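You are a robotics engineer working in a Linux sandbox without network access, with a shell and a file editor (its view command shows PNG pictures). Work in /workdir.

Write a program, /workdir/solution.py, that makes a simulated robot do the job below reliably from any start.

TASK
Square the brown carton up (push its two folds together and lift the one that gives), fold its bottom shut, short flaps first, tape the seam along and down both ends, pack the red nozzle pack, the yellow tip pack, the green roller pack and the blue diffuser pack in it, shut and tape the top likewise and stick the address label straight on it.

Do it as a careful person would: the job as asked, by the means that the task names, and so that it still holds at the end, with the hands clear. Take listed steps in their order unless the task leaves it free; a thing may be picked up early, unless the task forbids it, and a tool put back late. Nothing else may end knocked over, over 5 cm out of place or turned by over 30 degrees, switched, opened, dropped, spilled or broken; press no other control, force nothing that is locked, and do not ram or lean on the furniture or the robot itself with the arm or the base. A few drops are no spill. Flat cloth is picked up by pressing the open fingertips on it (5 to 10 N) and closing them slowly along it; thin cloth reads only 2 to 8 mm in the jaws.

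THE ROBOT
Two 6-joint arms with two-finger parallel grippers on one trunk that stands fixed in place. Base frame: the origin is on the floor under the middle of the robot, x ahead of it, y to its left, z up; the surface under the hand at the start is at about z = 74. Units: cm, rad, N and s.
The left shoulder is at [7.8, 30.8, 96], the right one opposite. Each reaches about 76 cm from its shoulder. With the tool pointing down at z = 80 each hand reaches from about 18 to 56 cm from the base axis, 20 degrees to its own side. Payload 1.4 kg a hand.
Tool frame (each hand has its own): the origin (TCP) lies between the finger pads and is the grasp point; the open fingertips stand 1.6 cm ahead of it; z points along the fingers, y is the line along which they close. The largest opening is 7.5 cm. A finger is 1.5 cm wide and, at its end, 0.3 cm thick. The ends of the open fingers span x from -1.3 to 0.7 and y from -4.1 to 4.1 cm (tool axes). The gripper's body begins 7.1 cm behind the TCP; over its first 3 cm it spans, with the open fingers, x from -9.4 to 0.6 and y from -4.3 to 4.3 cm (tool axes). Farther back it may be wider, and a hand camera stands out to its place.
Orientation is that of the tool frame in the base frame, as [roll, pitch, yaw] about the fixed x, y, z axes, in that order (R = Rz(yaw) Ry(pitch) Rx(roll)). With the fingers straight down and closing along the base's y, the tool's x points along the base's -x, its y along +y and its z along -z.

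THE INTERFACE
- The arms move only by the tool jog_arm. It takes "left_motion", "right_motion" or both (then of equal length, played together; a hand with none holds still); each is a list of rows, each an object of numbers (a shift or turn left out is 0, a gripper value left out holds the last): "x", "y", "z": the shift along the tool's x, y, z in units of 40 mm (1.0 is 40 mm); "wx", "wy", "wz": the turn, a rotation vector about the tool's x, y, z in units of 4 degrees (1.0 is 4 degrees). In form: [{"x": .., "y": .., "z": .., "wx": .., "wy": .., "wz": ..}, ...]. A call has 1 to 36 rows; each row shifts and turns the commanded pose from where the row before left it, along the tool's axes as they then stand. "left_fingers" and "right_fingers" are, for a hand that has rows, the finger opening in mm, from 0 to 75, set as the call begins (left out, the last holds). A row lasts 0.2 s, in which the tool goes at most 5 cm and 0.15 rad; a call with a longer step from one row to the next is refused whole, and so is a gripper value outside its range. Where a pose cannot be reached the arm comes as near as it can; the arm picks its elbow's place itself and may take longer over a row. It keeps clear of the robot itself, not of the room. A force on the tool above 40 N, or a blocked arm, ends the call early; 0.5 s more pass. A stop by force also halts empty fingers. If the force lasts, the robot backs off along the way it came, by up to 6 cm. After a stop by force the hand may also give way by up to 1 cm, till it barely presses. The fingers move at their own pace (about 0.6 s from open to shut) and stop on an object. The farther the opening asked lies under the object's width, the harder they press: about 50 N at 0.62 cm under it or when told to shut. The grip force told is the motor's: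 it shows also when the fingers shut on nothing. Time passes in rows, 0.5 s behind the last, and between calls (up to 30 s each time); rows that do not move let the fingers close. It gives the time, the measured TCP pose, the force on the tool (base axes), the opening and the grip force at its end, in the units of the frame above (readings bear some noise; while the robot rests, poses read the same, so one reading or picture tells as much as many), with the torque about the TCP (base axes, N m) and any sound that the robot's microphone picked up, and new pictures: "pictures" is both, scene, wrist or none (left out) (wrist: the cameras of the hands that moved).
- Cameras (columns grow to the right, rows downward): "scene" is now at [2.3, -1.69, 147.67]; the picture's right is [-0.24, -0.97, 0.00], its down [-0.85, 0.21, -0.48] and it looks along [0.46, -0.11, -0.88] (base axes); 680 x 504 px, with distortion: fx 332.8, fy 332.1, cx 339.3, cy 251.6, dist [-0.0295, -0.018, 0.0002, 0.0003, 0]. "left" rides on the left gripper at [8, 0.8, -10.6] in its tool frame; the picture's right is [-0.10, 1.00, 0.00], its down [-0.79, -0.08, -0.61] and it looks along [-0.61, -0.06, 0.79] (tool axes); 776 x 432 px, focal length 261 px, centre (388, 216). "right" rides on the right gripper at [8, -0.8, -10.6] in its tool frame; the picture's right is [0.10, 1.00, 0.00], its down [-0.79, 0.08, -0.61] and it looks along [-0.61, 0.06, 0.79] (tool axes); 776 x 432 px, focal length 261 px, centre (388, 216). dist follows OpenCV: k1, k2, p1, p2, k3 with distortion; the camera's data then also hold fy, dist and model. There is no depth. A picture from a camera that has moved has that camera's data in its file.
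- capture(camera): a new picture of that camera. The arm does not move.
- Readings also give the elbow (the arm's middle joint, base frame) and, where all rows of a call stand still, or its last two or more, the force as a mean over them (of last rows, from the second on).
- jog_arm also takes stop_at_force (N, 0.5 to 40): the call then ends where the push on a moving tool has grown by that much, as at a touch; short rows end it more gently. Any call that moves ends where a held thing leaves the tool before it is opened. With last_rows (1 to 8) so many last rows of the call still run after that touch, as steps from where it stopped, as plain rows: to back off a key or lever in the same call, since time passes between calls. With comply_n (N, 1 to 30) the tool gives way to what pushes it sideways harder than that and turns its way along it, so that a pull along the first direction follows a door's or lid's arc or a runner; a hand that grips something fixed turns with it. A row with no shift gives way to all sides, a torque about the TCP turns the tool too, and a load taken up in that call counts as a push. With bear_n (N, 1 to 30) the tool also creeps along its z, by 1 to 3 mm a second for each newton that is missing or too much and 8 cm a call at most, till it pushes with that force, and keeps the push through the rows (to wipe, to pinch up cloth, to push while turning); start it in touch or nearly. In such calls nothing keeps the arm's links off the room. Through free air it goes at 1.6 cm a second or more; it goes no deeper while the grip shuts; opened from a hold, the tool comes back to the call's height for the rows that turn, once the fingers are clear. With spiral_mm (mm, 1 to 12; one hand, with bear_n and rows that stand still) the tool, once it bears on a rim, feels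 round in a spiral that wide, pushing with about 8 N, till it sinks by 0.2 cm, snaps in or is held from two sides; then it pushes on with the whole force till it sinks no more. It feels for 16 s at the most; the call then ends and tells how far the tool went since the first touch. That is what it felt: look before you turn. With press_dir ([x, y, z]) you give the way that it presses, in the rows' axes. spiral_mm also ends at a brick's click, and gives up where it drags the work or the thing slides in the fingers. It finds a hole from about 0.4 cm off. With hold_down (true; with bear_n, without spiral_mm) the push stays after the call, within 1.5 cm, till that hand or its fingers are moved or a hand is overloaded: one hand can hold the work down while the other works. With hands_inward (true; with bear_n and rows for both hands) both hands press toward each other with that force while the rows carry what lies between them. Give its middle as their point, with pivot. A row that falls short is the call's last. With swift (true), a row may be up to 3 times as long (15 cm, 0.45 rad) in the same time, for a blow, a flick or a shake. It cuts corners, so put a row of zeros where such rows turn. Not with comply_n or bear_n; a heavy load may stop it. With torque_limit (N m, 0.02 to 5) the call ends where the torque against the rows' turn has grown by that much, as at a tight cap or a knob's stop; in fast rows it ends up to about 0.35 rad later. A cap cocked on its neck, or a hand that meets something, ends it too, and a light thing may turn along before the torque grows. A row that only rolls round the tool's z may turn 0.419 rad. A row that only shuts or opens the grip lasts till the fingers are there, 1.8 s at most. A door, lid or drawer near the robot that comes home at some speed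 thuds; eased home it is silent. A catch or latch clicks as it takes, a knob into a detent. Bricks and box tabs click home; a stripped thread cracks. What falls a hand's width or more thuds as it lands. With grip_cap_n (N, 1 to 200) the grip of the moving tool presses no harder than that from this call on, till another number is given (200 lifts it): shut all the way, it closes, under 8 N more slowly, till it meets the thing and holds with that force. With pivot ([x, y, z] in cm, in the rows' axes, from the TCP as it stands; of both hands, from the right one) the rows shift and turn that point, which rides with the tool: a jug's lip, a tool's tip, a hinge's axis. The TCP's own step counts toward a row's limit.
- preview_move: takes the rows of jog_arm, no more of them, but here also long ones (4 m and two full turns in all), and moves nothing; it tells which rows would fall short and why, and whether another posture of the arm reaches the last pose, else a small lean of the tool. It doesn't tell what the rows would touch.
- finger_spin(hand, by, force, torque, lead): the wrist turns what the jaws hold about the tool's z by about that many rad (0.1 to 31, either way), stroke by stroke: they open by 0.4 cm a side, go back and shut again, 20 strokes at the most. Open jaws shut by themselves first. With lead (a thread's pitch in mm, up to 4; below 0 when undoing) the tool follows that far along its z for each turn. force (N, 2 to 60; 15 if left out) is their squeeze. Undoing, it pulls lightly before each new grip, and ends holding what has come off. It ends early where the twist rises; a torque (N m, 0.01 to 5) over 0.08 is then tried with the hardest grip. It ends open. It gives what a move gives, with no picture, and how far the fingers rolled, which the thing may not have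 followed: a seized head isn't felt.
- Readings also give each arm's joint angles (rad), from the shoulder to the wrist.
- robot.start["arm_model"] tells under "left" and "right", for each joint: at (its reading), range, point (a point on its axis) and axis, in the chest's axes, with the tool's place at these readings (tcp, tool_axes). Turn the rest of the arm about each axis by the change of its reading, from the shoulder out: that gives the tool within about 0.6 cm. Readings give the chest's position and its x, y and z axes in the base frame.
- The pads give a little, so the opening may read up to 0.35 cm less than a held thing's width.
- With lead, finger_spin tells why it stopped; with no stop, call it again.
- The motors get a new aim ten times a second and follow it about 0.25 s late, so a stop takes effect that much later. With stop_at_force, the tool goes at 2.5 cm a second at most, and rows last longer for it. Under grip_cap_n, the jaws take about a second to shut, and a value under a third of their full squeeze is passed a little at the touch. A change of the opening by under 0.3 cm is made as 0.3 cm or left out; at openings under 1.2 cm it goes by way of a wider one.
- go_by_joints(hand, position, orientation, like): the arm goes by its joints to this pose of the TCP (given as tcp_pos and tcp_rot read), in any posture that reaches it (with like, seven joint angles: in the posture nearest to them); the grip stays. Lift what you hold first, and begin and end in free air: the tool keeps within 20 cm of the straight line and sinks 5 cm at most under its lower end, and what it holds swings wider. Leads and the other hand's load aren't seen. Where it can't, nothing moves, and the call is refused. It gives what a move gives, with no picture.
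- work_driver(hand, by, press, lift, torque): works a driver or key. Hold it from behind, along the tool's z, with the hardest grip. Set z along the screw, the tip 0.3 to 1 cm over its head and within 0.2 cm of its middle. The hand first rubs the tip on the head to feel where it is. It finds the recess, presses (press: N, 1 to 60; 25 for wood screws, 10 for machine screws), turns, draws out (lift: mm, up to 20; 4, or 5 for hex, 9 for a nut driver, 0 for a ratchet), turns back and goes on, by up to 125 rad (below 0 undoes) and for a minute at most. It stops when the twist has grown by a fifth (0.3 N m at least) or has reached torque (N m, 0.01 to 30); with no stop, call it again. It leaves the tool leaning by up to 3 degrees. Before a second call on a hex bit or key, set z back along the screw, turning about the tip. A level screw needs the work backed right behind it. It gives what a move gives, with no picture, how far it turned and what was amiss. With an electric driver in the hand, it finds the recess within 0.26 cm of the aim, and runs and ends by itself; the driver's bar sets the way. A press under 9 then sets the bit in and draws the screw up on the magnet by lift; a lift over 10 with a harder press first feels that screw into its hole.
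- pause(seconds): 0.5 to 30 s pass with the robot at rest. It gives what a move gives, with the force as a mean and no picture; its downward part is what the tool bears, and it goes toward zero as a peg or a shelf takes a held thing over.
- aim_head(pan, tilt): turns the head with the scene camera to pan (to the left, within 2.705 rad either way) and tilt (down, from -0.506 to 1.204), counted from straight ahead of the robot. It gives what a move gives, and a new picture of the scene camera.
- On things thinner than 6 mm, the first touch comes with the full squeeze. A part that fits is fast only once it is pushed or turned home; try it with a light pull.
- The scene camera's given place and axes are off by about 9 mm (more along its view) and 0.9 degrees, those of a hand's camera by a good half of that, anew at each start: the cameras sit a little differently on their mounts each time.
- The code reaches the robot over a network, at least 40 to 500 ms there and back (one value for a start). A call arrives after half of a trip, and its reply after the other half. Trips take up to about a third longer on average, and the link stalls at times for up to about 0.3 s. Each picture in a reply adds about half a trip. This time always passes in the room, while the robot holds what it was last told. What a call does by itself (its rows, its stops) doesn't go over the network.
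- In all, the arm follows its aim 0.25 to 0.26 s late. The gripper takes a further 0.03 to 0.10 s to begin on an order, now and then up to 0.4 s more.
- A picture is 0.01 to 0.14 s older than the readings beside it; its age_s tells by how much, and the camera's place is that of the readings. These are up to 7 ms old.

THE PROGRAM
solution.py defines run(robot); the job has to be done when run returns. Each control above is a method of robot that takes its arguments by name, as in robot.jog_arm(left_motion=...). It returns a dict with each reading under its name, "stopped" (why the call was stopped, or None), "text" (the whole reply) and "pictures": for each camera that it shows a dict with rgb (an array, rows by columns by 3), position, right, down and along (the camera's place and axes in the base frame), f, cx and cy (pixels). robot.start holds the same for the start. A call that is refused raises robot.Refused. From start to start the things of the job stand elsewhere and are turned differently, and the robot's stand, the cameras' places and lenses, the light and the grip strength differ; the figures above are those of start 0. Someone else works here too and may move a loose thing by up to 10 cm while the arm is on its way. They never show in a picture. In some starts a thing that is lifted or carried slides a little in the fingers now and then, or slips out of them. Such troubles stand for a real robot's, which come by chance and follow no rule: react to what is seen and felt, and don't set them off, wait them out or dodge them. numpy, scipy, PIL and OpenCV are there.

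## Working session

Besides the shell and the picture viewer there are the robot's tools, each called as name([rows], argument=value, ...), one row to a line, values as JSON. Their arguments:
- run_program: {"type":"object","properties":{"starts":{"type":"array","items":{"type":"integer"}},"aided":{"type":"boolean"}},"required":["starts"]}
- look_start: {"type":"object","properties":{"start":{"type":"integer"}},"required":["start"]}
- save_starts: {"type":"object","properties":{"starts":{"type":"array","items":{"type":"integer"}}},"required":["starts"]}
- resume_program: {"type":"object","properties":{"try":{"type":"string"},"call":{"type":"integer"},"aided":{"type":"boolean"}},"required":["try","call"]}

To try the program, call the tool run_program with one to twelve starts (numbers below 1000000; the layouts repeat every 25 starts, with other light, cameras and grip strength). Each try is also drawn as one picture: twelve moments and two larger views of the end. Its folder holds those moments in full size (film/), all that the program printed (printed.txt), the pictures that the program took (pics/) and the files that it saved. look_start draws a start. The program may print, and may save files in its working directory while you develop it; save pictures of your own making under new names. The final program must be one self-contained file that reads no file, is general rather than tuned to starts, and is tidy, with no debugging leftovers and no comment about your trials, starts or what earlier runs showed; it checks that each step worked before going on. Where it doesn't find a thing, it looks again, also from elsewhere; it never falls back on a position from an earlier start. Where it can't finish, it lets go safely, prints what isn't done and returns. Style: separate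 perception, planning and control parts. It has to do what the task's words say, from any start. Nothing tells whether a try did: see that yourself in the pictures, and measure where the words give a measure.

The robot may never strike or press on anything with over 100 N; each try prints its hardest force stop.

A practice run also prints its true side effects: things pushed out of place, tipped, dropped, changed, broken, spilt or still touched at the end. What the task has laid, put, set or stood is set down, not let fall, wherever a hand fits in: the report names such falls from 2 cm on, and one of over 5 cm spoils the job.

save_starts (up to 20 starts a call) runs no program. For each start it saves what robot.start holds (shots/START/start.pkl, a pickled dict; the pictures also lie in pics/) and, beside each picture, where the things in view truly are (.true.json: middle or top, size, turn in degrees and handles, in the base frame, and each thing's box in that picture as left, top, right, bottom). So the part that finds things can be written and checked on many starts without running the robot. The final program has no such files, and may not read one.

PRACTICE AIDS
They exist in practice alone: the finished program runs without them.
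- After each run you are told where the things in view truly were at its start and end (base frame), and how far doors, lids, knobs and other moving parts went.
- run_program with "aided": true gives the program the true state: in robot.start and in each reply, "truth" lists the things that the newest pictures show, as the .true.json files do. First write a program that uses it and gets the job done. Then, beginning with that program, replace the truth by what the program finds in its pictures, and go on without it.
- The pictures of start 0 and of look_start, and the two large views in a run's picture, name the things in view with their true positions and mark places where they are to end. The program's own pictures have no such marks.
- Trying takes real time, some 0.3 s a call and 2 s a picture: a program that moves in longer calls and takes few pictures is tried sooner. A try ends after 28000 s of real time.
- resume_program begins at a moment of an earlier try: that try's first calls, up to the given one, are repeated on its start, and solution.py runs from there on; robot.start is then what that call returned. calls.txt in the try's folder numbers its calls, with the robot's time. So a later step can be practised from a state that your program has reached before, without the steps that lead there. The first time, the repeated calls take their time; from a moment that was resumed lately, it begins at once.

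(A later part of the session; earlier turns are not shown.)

```bash
cd /workdir && cat src/e_job.py
```

```text
class Roller:
    """Leads the roller of the gun in the right hand round the box; places are in the box's frame."""

    def __init__(self, arms, box):
        self.arms, self.box = arms, box
        self.roller, self.drift = GUN_ROLLER.copy(), np.zeros(3)

    def gun(self):
        p, R = self.arms.pose("right")
        R = R @ GUN_GRASP.R.T
        return Pose(p + R @ (self.roller - GUN_ROLLER - GUN_GRASP.p), R)

    def place(self):
        return self.box.R.T @ (spot(self.gun(), *GUN_ROLLER) - self.box.p)

    def correct(self, offset):
        """Takes note that the roller truly lies that far from where it was thought to be."""
        self.roller = self.roller + self.gun().R.T @ self.box.R @ offset

    def go(self, along, height, lean, force=(0.0, 0.0), learn=(0.6, 0.0, 0.0)):
        goal = vec(0.0, along, height)
        self.arms.move({"right": taping_pose(self.box, goal + self.drift, lean, self.roller, force)}, step=0.7, turn=4.0)
        self.drift = np.clip(self.drift + vec(*learn) * (goal - self.place()), -3.0, 3.0)


class Job:
    """The steps of the job. Each starts from what is seen, checks its outcome and may be tried again."""

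    def __init__(self, robot):
        self.arms = Arms(robot)
        self.eyes = Eyes(robot, self.arms)
        self.bench = Bench()
        self.station = self.gun_home = self.gun_rest = self.held = None
        self.squeeze, self.unfolded, self.fallen = LIGHT_SQUEEZE, [], []

    # --- Looking, and getting over trouble ---

    def park(self, *sides):
        self.arms.travel({side: PARKED[side] for side in sides or SIDES}, self.bench.blocks())

    def look_round(self):
        self.park()
        self.eyes.calibrate()
        bench, view = self.bench, self.eyes.scene()
        bench.table = find_table(view)
        bench.leaflet = [solid for solid in [find_leaflet(view, bench.table)] if solid]
        self.see_things()
        expect(len(bench.packs) == len(PACKS), "not all packs are found")
        found = self.eyes.find({"carton": lambda view: find_flat_carton(view, bench.table)})
        bench.carton = on_table(*expect(found, "the flat carton is not found")["carton"])
        self.gun_home = bench.gun

    def see_things(self):
        """Finds the gun, the label and the loose packs; what the carton hides keeps its place. The hands are parked."""
        bench = self.bench
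        found = self.eyes.find({"gun": lambda view: find_gun(view, bench.table), "label": lambda view: find_label(view, bench.table)})
        bench.gun = on_table(*found["gun"]) if "gun" in found else expect(bench.gun, "the tape gun is not found")
        bench.label = on_table(*found["label"]) if "label" in found else expect(bench.label, "the label is not found")
        taken = gun_blocks(bench.gun) + ([bench.solid()] if bench.form is not FLAT else [])
        bench.packs.update(self.eyes.find({name: functools.partial(find_pack, name=name, table=bench.table, taken=taken, fallen=name in self.fallen)
                                           for name in bench.loose}))

    def see_carton(self, form=None, near=None):
        """Finds the carton in a form. Returns the further values of that form."""
        bench = self.bench
        bench.form, bench.carton = form or bench.form, near or bench.carton
        found = self.eyes.find({"carton": lambda view: find_carton(view, bench.table, bench.form, bench.carton)})
        values = expect(found, "the carton is not seen as it should be")["carton"]
        bench.carton = on_table(*values[:3])
        return values[3:]

    def approach(self, goals, fingers=None):
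        """Brings the hands up to the carton, and makes sure that it has stayed where it was."""
        before = self.bench.carton
        expect(min(reach_margin(side, goal) for side, goal in goals.items()) > -0.05, "the carton is out of reach")
        self.arms.travel(goals, self.bench.blocks(), keep=2.0)
        self.arms.settle(goals, fingers)
        self.see_carton()
        expect(alike(before, self.bench.carton, 1.5, 6.0), "the carton has moved")
        self.bench.carton = before

    def free_hands(self, tries=3):
        """Takes the pressure off, sets down what is held and parks the hands."""
        arms = self.arms
        try:
            if self.gun_rest and arms.opening("right") < 1.5 or self.held and arms.opening(self.held[0]) < 2.0:
                self.fallen += [self.held[1]] if self.held else []
                self.gun_rest = self.held = None
                arms.load = {side: np.zeros((0, 4)) for side in SIDES}
            arms.move({"left": arms.pose("left"), "right": carrying(arms.pose("right")) if self.gun_rest else arms.pose("right")})
            for side in SIDES:
                if not len(arms.load[side]) and 0.6 < arms.opening(side) < 6.5:
                    arms.grip(side, arms.opening(side) + 1.0)
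            if self.gun_rest:
                self.park("left")
                self.put_gun()
            if self.held:
                self.put_pack(self.held[-1])
            self.park()
        except Trouble:
            if tries == 1:
                raise
            self.free_hands(tries - 1)

    def attempt(self, step, *arguments, tries=4):
        """Runs a step; after trouble the hands come away and everything is looked at afresh for another try."""
        for left in range(tries, 0, -1):
            try:
                return step(*arguments)
            except Trouble:
                if left == 1:
                    raise
            self.free_hands()
            self.see_things()
            self.see_carton()

    # --- Loose things on the table ---

    def drag(self, frames, presses, force):
        """Drags a flat thing along its frames and a little beyond, for what the fingertips lag; they are over it."""
        arms = self.arms
        frames = frames + [between(frames[0], frames[-1], 1 + 1.0 / max(norm(frames[-1].p - frames[0].p), 4.0))]

        def hands(frame, before, offsets):
            poses = {}
            for side, press in presses.items():
                way = spot(frame, *press.point) - spot(before, *press.point)
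                poses[side] = press_pose(side, shifted(frame, offsets[side]), press, 0.0, force * (0.35 * way / (norm(way) + 0.1) - UP))
            return poses

        arms.move(hands(frames[0], frames[0], dict.fromkeys(presses, np.zeros(3))))
        felt = {side: arms.point(side, finger_edge(-press.camera)) - spot(frames[0], *press.point) for side, press in presses.items()}
        arms.move(together([hands(frame, before, felt) for before, frame in zip(frames, frames[1:])]), step=1.3)
        arms.move({side: [arms.pose(side), shifted(arms.pose(side), UP * 4.0)] for side in presses}, step=1.5)

    def see_pack_below(self, side, name):
        pack = self.bench.packs[name]
        fit = find_pack_below(self.eyes.hand(side), name, pack)
        seen = on_table(*fit.values)
        if trusted(fit) and not alike(seen, pack, 2.5, 20.0):
            self.bench.packs[name] = Pack(*seen, pack.size)
        expect(fit.misfit < 0.3 and alike(seen, pack, 2.5, 20.0), f"the {name} pack has moved")
        return seen

    def lay_packs_flat(self):
        """Tips over the packs that have landed on end."""
        bench = self.bench
        for name in [name for name, pack in bench.packs.items() if pack.size[2] > 5.0]:
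            plan = plan_tipping(bench.packs[name], bench.blocks(name), bench.table)
            if plan:
                side, (start, end) = plan
                self.arms.travel({other(side): PARKED[other(side)], side: start}, bench.blocks(), keep=1.5)
                self.arms.settle({side: start})
                self.arms.move({side: [self.arms.lagging(side, pose) for pose in (end, shifted(end, UP * 4.0))]}, step=0.6)
                self.park()
                self.see_things()

    def take_pack(self, side, name, pick):
        arms, bench = self.arms, self.bench
        pack = bench.packs[name]
        hover = HOVER + pack.size[2] - PACKS[name][2]
        over = pick_pose(pack, pick, hover)
        arms.travel({other(side): PARKED[other(side)], side: over}, bench.blocks())
        arms.settle({side: over}, {side: FULL_OPENING})
        seen = self.see_pack_below(side, name)
        arms.move({side: [arms.lagging(side, pick_pose(seen, pick, height)) for height in (hover - 0.5, 0.0)]}, step=1.2)
        if arms.pose(side).p[2] > TABLE + GRIP_HEIGHT + 0.5:
            arms.move({side: shifted(arms.aim[side], UP * (TABLE + GRIP_HEIGHT - arms.pose(side).p[2]))})
        if arms.pose(side).p[2] < TABLE + GRIP_HEIGHT + 1.0:
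            arms.grip(side, 0.0, 20.0)
        if not 2.2 < arms.opening(side) < 6.6:
            arms.let_go(side, FULL_OPENING)
            arms.move({side: shifted(arms.aim[side], UP * (HOVER + 1.0))}, step=1.5)
            raise Trouble(f"the {name} pack is not in the jaws")
        pick, (length, width, _) = pick._replace(skew=0), pack.size
        hand, body = pick_pose(pack, pick), [spot(pack, end * (length - width) / 2, 0, width / 2) for end in (-1, 1)]
        arms.load[side] = np.array([np.r_[hand.R.T @ (point - hand.p), width / 2] for point in body])
        self.held = side, name, pick, bench.packs.pop(name)
        arms.move({side: shifted(arms.aim[side], UP * HOVER)}, step=1.5)

    def put_pack(self, place):
        arms, bench = self.arms, self.bench
        side, name, pick, _ = self.held
        arms.travel({side: pick_pose(place, pick, HOVER)}, bench.blocks(), keep=1.5)
        arms.move({side: [arms.lagging(side, pick_pose(place, pick, height)) for height in (1.0, -0.5)]})
        bench.packs[name], self.held = place, None
        arms.let_go(side, min(arms.opening(side) + 2.2, FULL_OPENING))
        arms.move({side: shifted(arms.aim[side], UP * (HOVER + 0.5))}, step=1.8)

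    def clear_away(self, needed):
        """Moves the packs out of the room that is needed, to where the left hand can take them later."""
        bench = self.bench
        standing = [box_block(self.station, BOTTOM_UP)]
        self.lay_packs_flat()

        def in_the_way(name):
            pack, earlier = bench.packs[name], list(PACKS)[:list(PACKS).index(name)]
            return (gap_between(pack_block(pack), needed) < -2.0
                    or not plan_pick(name, pack, bench.blocks(name, "carton", *earlier) + standing))

        def moves(names):
            """Ways to set one of them or a neighbour aside, the roomiest first; last, the right hand brings one nearer to the left."""
            beside = [near for near in bench.packs for name in names if 0.0 < norm(bench.packs[near].p - bench.packs[name].p) < 9.5]
            for (side, margin), name in [*itertools.product((("left", 2.8), ("right", 2.8), ("left", 1.3)), names), *itertools.product([("left", 2.8)], beside)]:
                yield side, name, plan_set_aside(side, name, bench.packs[name], bench.blocks(name, "carton"), needed, bench.table, standing, margin)
            for name in names:
                if not plan_pick(name, bench.packs[name], bench.blocks(name, "carton")):
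                    yield "right", name, plan_set_aside("right", name, bench.packs[name], bench.blocks(name, "carton"), [bench.solid()], bench.table, [], 2.8)

        for _ in range(14):
            names = sorted(filter(in_the_way, bench.packs), key=lambda name: norm(bench.packs[name].p - SHOULDER["left"]))
            if not names:
                return
            move = next((move for move in moves(names) if move[2]), None)
            if move:
                side, name, (pick, place) = move
                self.take_pack(side, name, pick)
                self.put_pack(place)
                continue
            pulls = ((name, plan_pull(bench.packs[name], bench.blocks(name, *nudged), bench.table))
                     for nudged in ((), ("carton",)) for name in names[::-1])
            name, (frames, presses) = expect(next((pull for pull in pulls if pull[1]), None), "a pack can be neither taken nor pulled")
            self.pull_pack(name, frames, presses)
        raise Trouble("the packs do not get out of the way")

    def pull_pack(self, name, frames, presses):
        (side, press), = presses.items()
        over = press_pose(side, frames[0], press, 3.0)
        self.arms.travel({other(side): PARKED[other(side)], side: over}, self.bench.blocks(), keep=2.0)
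        self.arms.settle({side: over})
        with contextlib.suppress(Trouble):
            offset = self.see_pack_below(side, name).p - frames[0].p
            frames = [shifted(frame, offset) for frame in frames]
        self.drag(frames, presses, 4.0)
        self.bench.packs[name] = Pack(*frames[-1], self.bench.packs[name].size)
        self.park()
        self.see_things()
        self.see_carton()

    # --- Squaring the carton up ---

    def square_up(self):
        bench = self.bench
        self.station = self.station or expect(plan_station(bench.fixtures(), bench.table), "there is no room to work in")
        for turn in range(8):
            lean = 0.0 if bench.form is FLAT else self.see_tube()
            if lean > 81.0 - turn:
                return
            if lean > 45.0 or self.make_room(0.06 * 1.45 ** turn):
                self.open_out() if bench.form is FLAT else self.bend_again()
        raise Trouble("the carton does not become square")

    def make_room(self, bother):
        """Clears the packs away; then drags the flat carton towards a better place, or tells that it lies well enough."""
        bench = self.bench
        place = plan_squaring_place(bench.carton, self.station, bench.blocks("carton", *PACKS), bench.table, bother)
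        stays = expect(place, "there is no room to square the carton") is bench.carton
        self.clear_away(room_needed(self.station) + [flat_block(frame) for frame in sweep(bench.carton, place)]
                        + [block_on(place, (14.0, 21.0, 10.0), x=-2.0, y=FOLD_BRACED + 9.5)])
        if not stays:
            frames, presses = expect(plan_drag(bench.carton, place, bench.blocks("carton"), bench.table), "the carton cannot be dragged")
            self.approach({side: press_pose(side, frames[0], press, 2.8 + 2 * bench.solid().half[2]) for side, press in presses.items()})
            self.drag(frames, presses, 7.0)
            self.see_carton(near=frames[-1])
        return stays

    def see_tube(self):
        """Finds the carton anywhere between flat and square. Returns the angle of its short walls."""
        lean, = self.see_carton()
        if 15.0 < lean < 150.0:
            self.bench.form = tube_form(lean)
            return lean
        self.see_carton(FLAT)
        return 0.0

    def open_out(self):
        """Pushes the two folds of the flat carton together and lifts the one that gives."""
        arms, carton = self.arms, self.bench.carton
        along = carton.R @ LEFT

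        def hands(gap, left_height, right_height):
            return {"left": bracing_pose(carton, spot(carton, -0.5, FOLD_BRACED + gap[0], left_height)),
< truncated lines 285-529 >
...tayed where it was."""
        bench = self.bench
        self.arms.travel({"left": PARKED["left"], "right": over}, bench.blocks())
        self.arms.settle({"right": over}, {"right": opening})
        view = self.eyes.scene()
        fit = fit_outline(view, view.evidence("gun"), gun_shape, [(*bench.gun.p[:2], yaw_of(bench.gun.R))], (0.5, 0.5, 3.0))
        expect(fit.misfit < 0.25 and alike(on_table(*fit.values), bench.gun, 2.0, 15.0), "the tape gun has moved")

    def tow_gun(self, frames, tow):
        arms = self.arms
        self.reach_for_gun(towing_pose(frames[0], tow, HOVER), 6.0)
        arms.move({"right": arms.lagging("right", towing_pose(frames[0], tow))}, step=1.2)
        arms.grip("right", 0.0)
        held = abs(arms.opening("right") - 2.6) < 0.8
        if held:
            arms.move({"right": [towing_pose(frame, tow) for frame in frames]}, step=1.0)
            arms.settle({"right": towing_pose(frames[-1], tow)}, tolerance=0.5)
            self.bench.gun = frames[-1]
        arms.move({"right": arms.pose("right")})
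        arms.grip("right", 5.0)
        arms.move({"right": shifted(arms.aim["right"], UP * HOVER)}, step=1.6)
        expect(held, "the gun's handle is not in the jaws")
        self.park()
        self.see_gun()

    def take_gun(self):
        arms, bench = self.arms, self.bench
        for _ in range(3):
            if gun_fitness(bench.gun, bench.blocks("gun")) < 0.02:
                self.tow_gun(*expect(plan_tow_ready(bench.gun, bench.blocks("gun"), bench.table), "the tape gun is out of reach"))
        self.reach_for_gun(gun_grasp_pose(bench.gun, 7.0), 6.0)
        arms.move({"right": arms.lagging("right", gun_grasp_pose(bench.gun))}, step=1.4)
        arms.grip("right", 0.0)
        if abs(arms.opening("right") - 2.6) > 0.6:
            arms.grip("right", 6.0)
            arms.move({"right": gun_grasp_pose(bench.gun, 7.0)}, step=1.5)
            raise Trouble("the gun's handle is not in the jaws")
        self.gun_rest, bench.gun, arms.load["right"] = bench.gun, None, GUN_IN_HAND
        arms.move({"right": carrying(gun_grasp_pose(self.gun_rest, 8.0))}, step=1.3)

    def put_gun(self):
        arms = self.arms
        high, low, down = (carrying(gun_grasp_pose(self.gun_rest, height)) for height in (8.0, 2.5, 0.0))
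        arms.travel({"right": high}, self.bench.blocks())
        arms.move({"right": low}, step=1.5)
        arms.move({"right": [down, gun_grasp_pose(self.gun_rest, -0.3)]}, step=0.5)
        self.bench.gun, self.gun_rest = self.gun_rest, None
        arms.let_go("right", 6.0)
        arms.move({"right": shifted(arms.aim["right"], UP * 7.0)}, step=2.0)

    def lift_left_hand(self):
        self.arms.move({"left": [self.arms.pose("left"), shifted(self.arms.pose("left"), vec(0, 2.0, 4.5))]}, step=1.3)

    def see_shut_box(self, top):
        """The box with its flaps down, as a view and a frame; the frame stays as it was if the box is not clearly seen."""
        view, bench = self.eyes.scene(), self.bench
        fit = find_carton(view, bench.table, shut_form(top), bench.carton)
        if trusted(fit) and alike(on_table(*fit.values), bench.carton, 5.0, 15.0):
            bench.carton = on_table(*fit.values)
        return view, bench.carton

    def tape(self, top):
        arms, bench = self.arms, self.bench
        self.fold_long_flaps(top)
        self.shift_box(self.taping_place(top), 2.5, 7.0)
        self.take_gun()
        self.see_carton()
        roller = Roller(arms, bench.carton)
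        along, height, lean = LINING_UP
        arms.travel({"right": taping_pose(roller.box, (0, along, top + height), lean, force=(0, 0))}, bench.blocks())
        roller.go(along, top + height, lean, learn=(0.7, 0.7, 0.7))
        fit = find_roller(self.eyes.scene(), roller.gun())
        expect(fit.seen > 0.5 and norm(fit.values[:2]) < 4.0, "the gun does not sit right in the hand")
        roller.correct(roller.box.R.T @ vec(*fit.values[:2], 0))
        self.unfolded = list(LONG_FLAPS)
        self.hold_flaps(top)
        roller.box = self.see_shut_box(top)[1]
        self.tape_first_end(roller, top)
        self.unfolded = []
        self.tape_seam(roller, top)
        unbroken = self.tape_second_end(roller, top)
        self.lift_left_hand()
        self.park("left")
        self.put_gun()
        self.park()
        seam, end = taped_share(*self.see_shut_box(top), top)
        expect(unbroken and seam > 0.8 and end >= 3.0, "the tape does not cover the seam and the ends")
        bench.form = shut_form(top)

    def hold_flaps(self, top):
        """Presses both long flaps down with the open left hand."""
        arms, box, hinge = self.arms, self.bench.carton, top + FLAPS[-1].rise
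        self.approach({"left": straddle_pose(box, hinge + 9.0)}, {"left": FULL_OPENING})
        arms.move({"left": arms.lagging("left", straddle_pose(box, hinge + 4.5))})
        for height, force in ((3.0, 6.0), (1.5, 13.0), (0.3, 18.0)):
            arms.move({"left": straddle_pose(box, hinge + height, force)}, step=0.8)
        expect(arms.point("left")[2] < TABLE + hinge + 1.8, "the long flaps do not go down")
        arms.grip("left", 4.0)

    def tape_first_end(self, roller, top):
        """Sets the tape on the far end and rolls it up to the edge; where it is not heard to unwind, the roller is set anew."""
        start = top - TAPE_DOWN[top] + 0.6
        for aside in (0.0, 1.2, -2.4):
            roller.correct(AHEAD * aside)
            for _ in range(2):
                roller.go(-WALL - 2.0, start, -10, learn=(0.7, 0.6, 0.6))
            self.arms.heard = ""
            for _ in range(2):
                roller.go(-WALL, start, -10, (6.0, 0.0))
                roller.correct(LEFT * (-WALL - roller.place()[1]))
            for height in np.linspace(start, top - 0.5, 4)[1:]:
                roller.go(-WALL, height, -10, (6.0, 0.0))
            roller.go(-WALL - 1.0, top - 0.5, -10)
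            if "rip" in self.arms.heard:
                break
        expect("rip" in self.arms.heard, "the tape does not stick to the far end")
        self.arms.heard = ""

    def tape_seam(self, roller, top):
        arms, bench = self.arms, self.bench
        blocks = bench.blocks("carton") + [box_block(roller.box, top)]
        level = top + ROLLER_RADIUS

        def roll(*steps):
            for along, lean in steps:
                roller.go(along, level, lean, (0.0, -6.0), learn=(0.6, 0.4, 0.0))
                roller.correct(UP * 0.7 * (level - roller.place()[2]))

        for along in (-10.6, -9.8, -9.0):
            roller.go(roller.place()[1], level + 1.7, -10, learn=(0.6, 0.0, 0.6))
            for _ in range(2):
                roller.go(along, level + 1.7, -10, learn=(0.6, 0.6, 0.6))
            roller.go(along, level, -10, (0.0, -6.0))
            if roller.place()[2] > top + 0.2:
                break
        roll((-9.3, -9), (-7.8, -7), (-6.0, -4), (-4.0, 0))
        self.lift_left_hand()
        arms.travel({"left": Pose(vec(42.0, 38.0, 98.0), pointing(55, -70))}, bench.blocks())
        for steps in (((-2.0, 7),), ((0.0, 15), (1.8, 24)), ((4.0, 35), (6.0, 44)), ((7.5, 52),)):
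            fit = find_roller_end(self.eyes.scene(), roller.box, roller.place())
            if fit.seen > 0.7:
                roller.correct(fit.values * (0.8, 0.6, 0.0))
            roll(*steps)
        pose = expect(plan_hold_down(roller.box, top, roller.roller, bench.fixtures()), "the box cannot be held down")
        arms.travel({"left": shifted(pose, UP * 3.0)}, blocks, keep=2.0)
        for force in (6.0, 11.0, 16.0):
            arms.move({"left": bearing("left", pose, (spot(pose, *TIP), -UP * force))})
        for along in (9.0, 10.3):
            roller.go(along, level, 52, (0.0, -6.0), learn=(0.6, 0.4, 0.0))

    def tape_second_end(self, roller, top):
        """Rolls the tape down the near end and tips the gun till its blade cuts. Returns whether the strip was whole till then."""
        start, end = top - 1.4, top - TAPE_DOWN[top]
        for along, height in ((10.6, top + 2.2), (WALL + 1.5, top + 2.0), (WALL + 1.5, start)):
            roller.go(along, height, 52, learn=(0.6, 0.3, 0.6))
        for _ in range(3):
            roller.go(WALL + 1.2, start, 52, learn=(0.6, 0.3, 0.6))
            roller.go(WALL, start, 52, (-5.0, 0.0))
            before, roller.box = roller.box, self.see_shut_box(top)[1]
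            if abs((spot(before, 0, WALL, 0) - roller.box.p) @ roller.box.R @ AHEAD) < 0.7:
                break
        roller.correct(LEFT * np.clip(WALL - roller.place()[1], -2.0, 2.0))
        unbroken = "snap" not in self.arms.heard
        for height in np.linspace(start, end, 4)[1:]:
            roller.go(WALL, height, 52, (-5.0, 0.0), learn=(0.6, 0.0, 0.4))
        self.arms.heard = ""
        for lean in (42, 34, 27, 20, 14):
            roller.go(WALL, end, lean, (-4.5, 0.0))
            if "snap" in self.arms.heard:
                break
        roller.go(WALL + 3.5, end + 0.6, lean)
        return unbroken

    def return_gun(self):
        bench = self.bench
        for _ in range(3):
            if alike(bench.gun, self.gun_home, 2.0, 12.0):
                return
            frames, tow = expect(plan_tow_home(bench.gun, self.gun_home, bench.blocks("gun"), bench.table), "the gun cannot be put back")
            if alike(bench.gun, frames[-1], 1.2, 5.0):
                break
            self.tow_gun(frames, tow)
        expect(alike(bench.gun, self.gun_home, 4.5, 27.0), "the gun is not back in its place")

    # --- Packing and labelling ---

    def pack(self, name):
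        """Puts a pack in its slot. For one that has slipped and is not on the table, the hand's camera looks into the box."""
        arms, bench = self.arms, self.bench
        self.lay_packs_flat()
        self.shift_box(self.station, 2.5, 8.0)
        if name in bench.packs:
            self.take_pack("left", name, expect(plan_pick(name, bench.packs[name], bench.blocks(name)), f"the {name} pack cannot be taken"))
            self.lower_pack(packing_way(bench.carton, SLOTS[name]))
        else:
            arms.travel({"left": peering_pose(bench.carton)}, bench.blocks(), keep=1.5)
            expect(shows_inside(self.eyes.hand("left"), name, bench.carton), f"the {name} pack is not seen in the box")
        bench.loose.remove(name)

    def lower_pack(self, way):
        arms = self.arms
        arms.travel({"left": way[0]}, self.bench.blocks(), keep=1.5)
        arms.settle({"left": way[0]})
        try:
            arms.move({"left": way[1:-1]}, step=1.3, turn=4.0)
            arms.move({"left": arms.lagging("left", shifted(way[-1], -UP * 0.4))}, step=0.8)
            expect(arms.opening("left") > 2.0, "the pack has slipped")
            expect(arms.pose("left").p[2] < way[-1].p[2] + 4.0, "the pack does not go down into the box")
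            self.held = None
            arms.let_go("left", arms.opening("left") + 0.9)
        finally:
            arms.move({"left": [pose for pose in way[-2:0:-1] if pose.p[2] > arms.pose("left").p[2]] + way[:1]}, step=1.7, turn=5.0)

    def stick_label(self):
        arms, bench = self.arms, self.bench
        for _ in range(3):
            place, pinch = expect(plan_label(bench.label, bench.carton, bench.fixtures(), bench.table), "the label cannot be reached")
            if place is bench.carton:
                break
            self.shift_box(place)
        label, box = bench.label, bench.carton
        arms.travel({"right": PARKED["right"], "left": label_pose(label, pinch, -2.5)}, bench.blocks(), keep=2.0)
        arms.settle({"left": label_pose(label, pinch, -2.5)}, {"left": 3.0})
        fit = find_label(self.eyes.scene(), bench.table)
        expect(not trusted(fit) or alike(on_table(*fit.values), label, 1.5, 10.0), "the label has moved")
        arms.move({"left": arms.lagging("left", label_pose(label, pinch, LABEL_OVERLAP))}, step=0.8)
        arms.settle({"left": label_pose(label, pinch, LABEL_OVERLAP)})
        arms.grip("left", 0.0)
        arms.move({"left": [label_pose(label, pinch, LABEL_OVERLAP - back, up) for back, up in ((1.6, 1.0), (4.6, 2.5), (7.0, 4.0), (7.8, 7.0))]}, step=0.8)
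        arms.travel({"left": laying_pose(box, pinch, 0.0, 7.0)}, bench.blocks("carton") + [box_block(box, UPRIGHT + 4.0)], keep=2.0, shut=False)
        for back, height in ((-0.6, 5.0), (-0.3, 3.0), (0.0, 1.2)):
            arms.move({"left": arms.lagging("left", laying_pose(box, pinch, back, height))}, step=0.8)
        dab = plan_dab(box, bench.fixtures())
        arms.travel({"right": dab(0, -3.0, 3.0)}, bench.blocks(), keep=2.0)
        arms.move({"right": dab(0, -3.0, 0.0, 6.0)}, step=0.8)
        arms.move({"left": laying_pose(box, pinch, 0.0, 1.4)}, fingers={"left": 1.5}, wait=3)
        arms.move({"left": [laying_pose(box, pinch, 2.4, 1.6), laying_pose(box, pinch, 7.0, 3.0)]}, step=0.8)
        self.park("left")
        for across, along in ((0, 0.5), (-2.2, 4.0), (2.2, 4.0), (2.2, -4.0), (-2.2, -4.0)):
            arms.move({"right": [shifted(arms.pose("right"), UP * 1.5), dab(across, along, 1.5), dab(across, along, 0.0, 5.0)]}, step=1.0)
        arms.move({"right": shifted(arms.pose("right"), UP * 4.0)}, step=1.5)
        self.park()
        self.see_carton()
        fit = find_stuck_label(self.eyes.scene(), bench.carton)
        expect(trusted(fit) and abs(wrap(fit.values[2] - yaw_of(bench.carton.R), 90)) < 8.0, "the label is not seen straight on the box")

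    def steps(self):
        """The job's steps in their order: what each is called, and what it does."""
        attempt = self.attempt
        return [("finding the things", self.look_round),
                ("squaring the carton up", lambda: attempt(self.square_up, tries=6)),
                ("standing it bottom up", lambda: attempt(self.stand_bottom_up)),
                ("folding its bottom shut", lambda: self.fold(BOTTOM_UP)),
                ("taping its bottom", lambda: attempt(self.tape, BOTTOM_UP)),
                ("laying it over", lambda: attempt(self.lay_over)),
                ("standing it upright", lambda: attempt(self.stand_upright)),
                *[(f"packing the {name} pack", functools.partial(attempt, self.pack, name)) for name in PACKS],
                ("folding its top shut", lambda: self.fold(UPRIGHT)),
                ("taping its top", lambda: attempt(self.tape, UPRIGHT)),
                ("putting the tape gun back", lambda: attempt(self.return_gun)),
                ("sticking the label on", lambda: attempt(self.stick_label, tries=2))]


def run(robot):
    job = Job(robot)
    steps = job.steps()
    for number, (_, step) in enumerate(steps):
        try:
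            step()
        except Exception as trouble:
            print(f"Stopped because {trouble}. Not done: {', '.join(name for name, _ in steps[number:])}.")
                job.free_hands()
            return
    print("The carton is packed, taped and labelled.")
```

```bash
cd /workdir && sed -n 280,532p src/e_job.py
```

```text
        arms, carton = self.arms, self.bench.carton
        along = carton.R @ LEFT

        def hands(gap, left_height, right_height):
            return {"left": bracing_pose(carton, spot(carton, -0.5, FOLD_BRACED + gap[0], left_height)),
                    "right": fork_pose(carton, spot(carton, -0.5, FOLD_GIVING - gap[1], right_height))}

        def tips():
            return arms.point("left", BRACING_TIP), arms.point("right", FORK_TIP)

        def apart():
            return (arms.pose("left").p - arms.pose("right").p) @ along

        self.approach(hands((2.3, 3.0), 2.5, 2.5), {"right": FORK_OPENING})
        arms.move(hands((2.3, 3.0), -1.3, -1.3), step=0.5)
        left_floor, right_floor = (tip[2] - TABLE for tip in tips())
        expect(max(left_floor, right_floor) < 1.6, "a fingertip does not get down to the table")
        arms.move(together([hands((2.3, 3.0), left_floor + 0.4, right_floor + 0.3), hands((-0.2, -0.7), left_floor + 0.2, right_floor + 0.1)]), step=0.7)
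        braced, giving = (vec(*tip[:2], TABLE + floor) for tip, floor in zip(tips(), (left_floor, right_floor)))
        flat = apart()
        for steps in (((4, 0.0), (7, 1.5), (10, 3.0)), ((13, 4.0), (15, 5.5), (15, 7.0)), ((19, 7.0),), ((22, 6.0),)):
            arms.move(together([{"left": bracing_pose(carton, braced, 0, -along * 0.7 * force - UP * 7.0),
                                 "right": fork_pose(carton, giving + UP * lift, along * force - UP * (force * lift / 37 if lift else 2.0))}
                                for force, lift in steps]), step=0.6, turn=2.0)
            if apart() < flat - 2.1:
                break
        self.bench.form = tube_form(40.0)
        expect(apart() < flat - 2.1 and tips()[1][2] > giving[2] + 2.5, "the fold does not give")
        self.bend_over(carton, braced, giving, 40)

    def bend_again(self):
        arms, carton, (lean,) = self.arms, self.bench.carton, self.bench.form.more
        braced, giving = spot(carton, -0.5, FOLD_BRACED + 0.3, 0.3), spot(carton, -0.5, FOLD_GIVING - 0.3, 0.0)
        self.approach({"left": bracing_pose(carton, braced + carton.R @ vec(0, 2.5, 1.5), lean),
                       "right": fork_pose(carton, giving + carton.R @ (fold_arc(lean) - LEFT * 3.5))}, {"right": FORK_OPENING})
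        arms.move({"left": bracing_pose(carton, braced, lean), "right": fork_pose(carton, giving + carton.R @ fold_arc(lean))})
        self.bend_over(carton, braced, giving, int(lean))

    def bend_over(self, carton, braced, giving, start):
        """Leads the fold that gives well past square and holds it there, so that the card springs back to square."""
        def hands(angle, radius=SHORT_WALL, effort=1.0):
            point = giving + carton.R @ fold_arc(angle, radius)
            push = unit(braced - point) * np.interp(angle, (40, 60, 100, 120), (7, 3.5, 2, 0.5)) - UP * np.interp(angle, (100, 120), (0, 2))
            brace = (carton.R @ -LEFT * np.interp(angle, (40, 60), (5, 2)) - UP * 6.0) * (angle < 118)
            return {"left": bracing_pose(carton, braced + UP * 0.4 * (angle >= 118), angle, brace), "right": fork_pose(carton, point, push * effort)}

        self.arms.move(together([hands(angle) for angle in [*range(start, 114, 10), 117, 122, 128, OVERBEND]]), step=1.2, turn=3.0)
        self.bench.form = tube_form(88.0)
        self.arms.pause(20.0)
        back = [hands(angle, radius, 0.0)["right"] for angle, radius in ((120, 15), (105, 15), (95, 15.3), (85, 15.5), (75, 16), (65, 18.5))]
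        self.arms.move({"right": back}, step=1.4)

    # --- Moving the box ---

    def carry_tube(self, way):
        arms = self.arms
        self.approach({"right": PARKED["right"], "left": way[0]}, {"left": FULL_OPENING})
        level, entered, lifted, nipped = (arms.lagging("left", pose) for pose in way[1:5])
        arms.move({"left": [level, entered]}, step=1.2)
        arms.move({"left": lifted}, fingers={"left": 2.5})
        try:
            arms.move({"left": nipped}, fingers={"left": 0.0}, wait=3, grip_cap_n=200.0)
            held = arms.opening("left") > 0.12
            arms.move({"left": way[5:-1] if held else entered}, step=1.2)
        finally:
            arms.grip("left", FULL_OPENING)
        arms.move({"left": way[-1] if held else way[1::-1]}, step=1.6)
        expect(held, "the flap is not in the jaws")

    def true_up(self):
        """Pushes the standing tube's sharp corners together, past square, so that it springs back to square at the station."""
        bench = self.bench
        frames = sweep(bench.carton, self.station)

        def hands(frame, *state):
            return {side: cup_pose(side, frame, *state) for side in SIDES}

        self.approach(hands(frames[0], CUP_STAND_OFF), dict.fromkeys(SIDES, FULL_OPENING))
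        self.arms.move(together([hands(frames[0], 1.0)] + [hands(frame, 0.0, CUP_FORCE) for frame in frames]), step=1.0, wait=3)
        self.arms.move(together([hands(frames[-1], 1.0), hands(frames[-1], CUP_STAND_OFF)]), step=1.2)
        self.see_carton(near=frames[-1])

    def squeeze_along(self, frames, holds, easing=()):
        """Leads the box through frames between two fingertips; through the last frames the squeeze eases by factors."""
        arms = self.arms

        def hands(frame, gap, effort=0.0):
            return {side: squeeze_pose(side, frame, holds[side], gap, self.squeeze * effort) for side in SIDES}

        self.approach(hands(frames[0], STAND_OFF))
        arms.move(together([hands(frames[0], 0.0), hands(frames[0], 0.0, 1.0)]), step=1.1)
        left, right = (arms.point(side, finger_edge(INWARD[side])) for side in SIDES)
        gap = float(np.clip((left - right) @ frames[0].R @ LEFT / 2 - holds["left"].half, -1.0, 1.0))
        efforts = [1.0] * (len(frames) - len(easing)) + list(easing)
        arms.move(together([hands(frame, gap, effort) for frame, effort in zip(frames, efforts)]), step=1.1, turn=3.3)
        arms.move(together([hands(frames[-1], gap), hands(frames[-1], STAND_OFF)]), step=1.2)

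    def shift_box(self, goal, distance=2.0, angle=6.0):
        bench = self.bench
        for _ in range(4):
            if alike(bench.carton, goal, distance, angle):
                return
            beyond = Pose(goal.p, between(bench.carton, goal, 1.06).R)
            place, *way = expect(plan_shift(bench.carton, beyond, bench.form, bench.blocks("carton")), "the box cannot be shifted")
            self.squeeze_along(*way)
            self.see_carton(near=place)
        expect(alike(bench.carton, goal, 2 * distance, 2 * angle), "the box does not come to its place")

    def roll_box(self, plan, roll, form, face, behind=0.0):
        """Rolls the box forward by a plan into a form that shows a face on top; its middle ends that far behind the station."""
        bench = self.bench
        way = plan() if alike(bench.carton, self.station, 16.0, 25.0) else None
        if not way:
            self.shift_box(self.station)
            way = expect(plan(), "the box cannot be rolled")
        before = bench.form, bench.carton
        try:
            roll(way)
        except Trouble:
            self.free_hands()
        try:
            angles = self.see_carton(form, shifted(self.station, -AHEAD * behind))
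            expect(top_face(self.eyes.scene(), bench.solid()) == face and min(angles, default=0) > -22.0, "the box has not rolled")
        except Trouble:
            bench.form, bench.carton = before
            raise

    def roll_squeezed(self, grip, ahead, *outcome):
        """Rolls the box between two fingertips that hold it at grip (x, z), onto the face that lies that far ahead of them."""
        bench = self.bench

        def plan():
            start = Pose(spot(bench.carton, grip[0], 0, grip[1]), bench.carton.R)
            return plan_roll(start, self.station, ahead, bench.solid(), bench.blocks("carton"))

        self.squeeze = FIRM_SQUEEZE
        self.roll_box(plan, lambda way: self.squeeze_along(*way, easing=(0.7, 0.45, 0.2)), *outcome)

    def stand_bottom_up(self):
        bench = self.bench
        self.square_up()
        self.roll_box(lambda: plan_standing_up(bench.carton, self.station, bench.blocks("carton")), self.carry_tube, standing_form(BOTTOM_UP), "open")

    def lay_over(self):
        self.roll_squeezed((0.0, 11.5), HALF_WIDTH, LYING, "plain", 11.5 - BOTTOM_UP / 2)

    def stand_upright(self):
        self.roll_squeezed((11.5 - BOTTOM_UP / 2, HALF_WIDTH), BOTTOM_UP - 11.5, standing_form(UPRIGHT), "open")

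    # --- The flaps ---

    def taping_place(self, top):
        return expect(plan_taping_place(self.station, top, self.bench.fixtures(), self.bench.table), "there is no room to tape in")

    def fold(self, top):
        self.attempt(self.fold_short_flaps, top)
        self.unfolded = list(LONG_FLAPS)
        self.attempt(self.fold_long_flaps, top)

    def fold_short_flaps(self, top):
        """Tucks both short flaps in at once; one that stays behind is folded on its own."""
        folded = [False, False]
        for turn in range(4):
            self.true_up() if top == BOTTOM_UP and not any(folded) else self.shift_box(self.station, 4.0, 12.0)
            if turn or top == UPRIGHT:
                self.spread_long_flaps(top)
            if any(folded):
                self.fold_flap(top, *SHORT_FLAPS[::-1 if folded[0] else 1])
            felt = self.tuck_short_flaps(top)
            seen = self.see_carton(standing_form(top, len(SHORT_FLAPS)))[:2]
            folded = (felt > 118.0) & (seen > 55.0)
            if all(folded):
                return
        raise Trouble("the short flaps do not stay down")

    def spread_long_flaps(self, top):
        """Bends the long flaps a little outward, since one that leans inward catches the short flaps."""
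        ways = expect(plan_spreading(self.bench.carton, top, self.bench.blocks("carton")), "the long flaps cannot be spread")
        self.approach({side: way[0] for side, way in ways.items()})
        self.arms.move({side: way[1:] for side, way in ways.items()})
        self.arms.pause(3.0)
        self.arms.move({side: way[-3::-1] for side, way in ways.items()}, step=1.6)

    def tuck_short_flaps(self, top):
        """Leads a fingertip along the arc of each short flap, a little ahead of the angle that is felt and the harder the more
        the flap lags, and holds it there till the crease has set. Returns the angles that were reached."""
        arms, box = self.arms, self.bench.carton

        def hands(angles, efforts=0.0, back=0.0):
            return {flap.side: tucking_pose(box, top, flap, angle, effort, back) for flap, angle, effort in zip(SHORT_FLAPS, np.broadcast_to(angles, 2), np.broadcast_to(efforts, 2))}

        def felt():
            return np.array([flap_angle(box, top, flap, arms.point(flap.side)) for flap in SHORT_FLAPS])

        self.approach(hands(0, back=FLAP_STAND_OFF))
        angles, efforts, along = np.full(2, 15.0), np.ones(2), box.R @ LEFT
        arms.move(together([hands(0, back=3.0), hands(0, 0.6), hands(angles, efforts)]), step=0.9)
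        box = shifted(box, along * np.mean([(arms.point(side) - spot(pose, *TIP)) @ along for side, pose in hands(angles).items()]))
        for _ in range(14):
            efforts = np.clip(efforts * np.where(felt() < angles - 11.0, 1.25, 0.8), 1.0, 3.1)
            angles = np.minimum(np.clip(felt(), 8.0, felt().min() + 20.0) + 21.0, TUCKED)
            arms.move(hands(angles, efforts), step=0.8)
            if felt().min() > 0.8 * TUCKED:
                arms.move(hands(TUCKED, 1.0), step=0.8)
                arms.settle(hands(TUCKED))
                arms.pause(15.0)
                break
        reached = felt()
        away = [hands(np.minimum(reached, angle)) for angle in np.arange(TUCKED - 18.0, 25.0, -20.0)]
        arms.move(together(away + [hands(np.minimum(reached, 15.0), back=FLAP_STAND_OFF)]), step=1.6, turn=5.0)
        return reached

    def fold_long_flaps(self, top):
        while self.unfolded:
            self.shift_box(self.taping_place(top), 3.5, 11.0)
            self.fold_flap(top, *LONG_FLAPS[::1 if len(self.unfolded) == 2 else -1])
            number = len(FLAPS) - len(self.unfolded)
            expect(self.see_carton(standing_form(top, number + 1))[number] > 28.0, "a long flap has sprung back")
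            self.unfolded.pop(0)

    def fold_flap(self, top, flap, opposite):
        """Folds one flap flat, pushing the harder the more the fingertip lags, while the other hand braces the box."""
        arms, push, slid = self.arms, 0.0, 0.0
        hands = functools.partial(single_fold, self.bench.carton, top, flap, opposite)
        self.approach(hands(SINGLE_FOLD[0]), {each.side: each.opening for each in (flap, opposite)})
        arms.move(together([hands(step) for step in SINGLE_FOLD[1:3]]), step=0.9)
        for step in SINGLE_FOLD[3:]:
            for _ in range(4):
                arms.move(hands(step, push, slid), step=0.9)
                (inside, above), (braced, _) = (from_hinge(self.bench.carton, top, each, arms.point(each.side)) for each in (flap, opposite))
                slid = float(np.clip(-0.5 - braced, -2.5, 2.5))
                lag = step[0] + slid - inside
                push = float(np.clip(push + 1.3 * lag / flap.force, -0.7, 1.0))
                if lag < 1.1:
                    break
            push *= 0.7
        folded = 3.4 < inside - slid < FLAP and -1.5 < above < 2.6
        if folded:
            arms.pause(6.0)
        arms.move(together([hands((*step[:3], 0.0, 0.0), 0.0, slid) for step in SINGLE_FOLD[-2::-1]]), step=1.6, turn=5.0, fingers=dict.fromkeys(SIDES, 0.0))
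        expect(folded, "a flap does not fold")

    # --- The tape ---

    def see_gun(self):
        found = self.eyes.find({"gun": lambda view: find_gun(view, self.bench.table)})
        self.bench.gun = on_table(*expect(found, "the tape gun is not found")["gun"])

    def reach_for_gun(self, over, opening):
        """Brings the open right hand over the gun, and makes sure that the gun has stayed where it was."""
        bench = self.bench
        self.arms.travel({"left": PARKED["left"], "right": over}, bench.blocks())
        self.arms.settle({"right": over}, {"right": opening})
```

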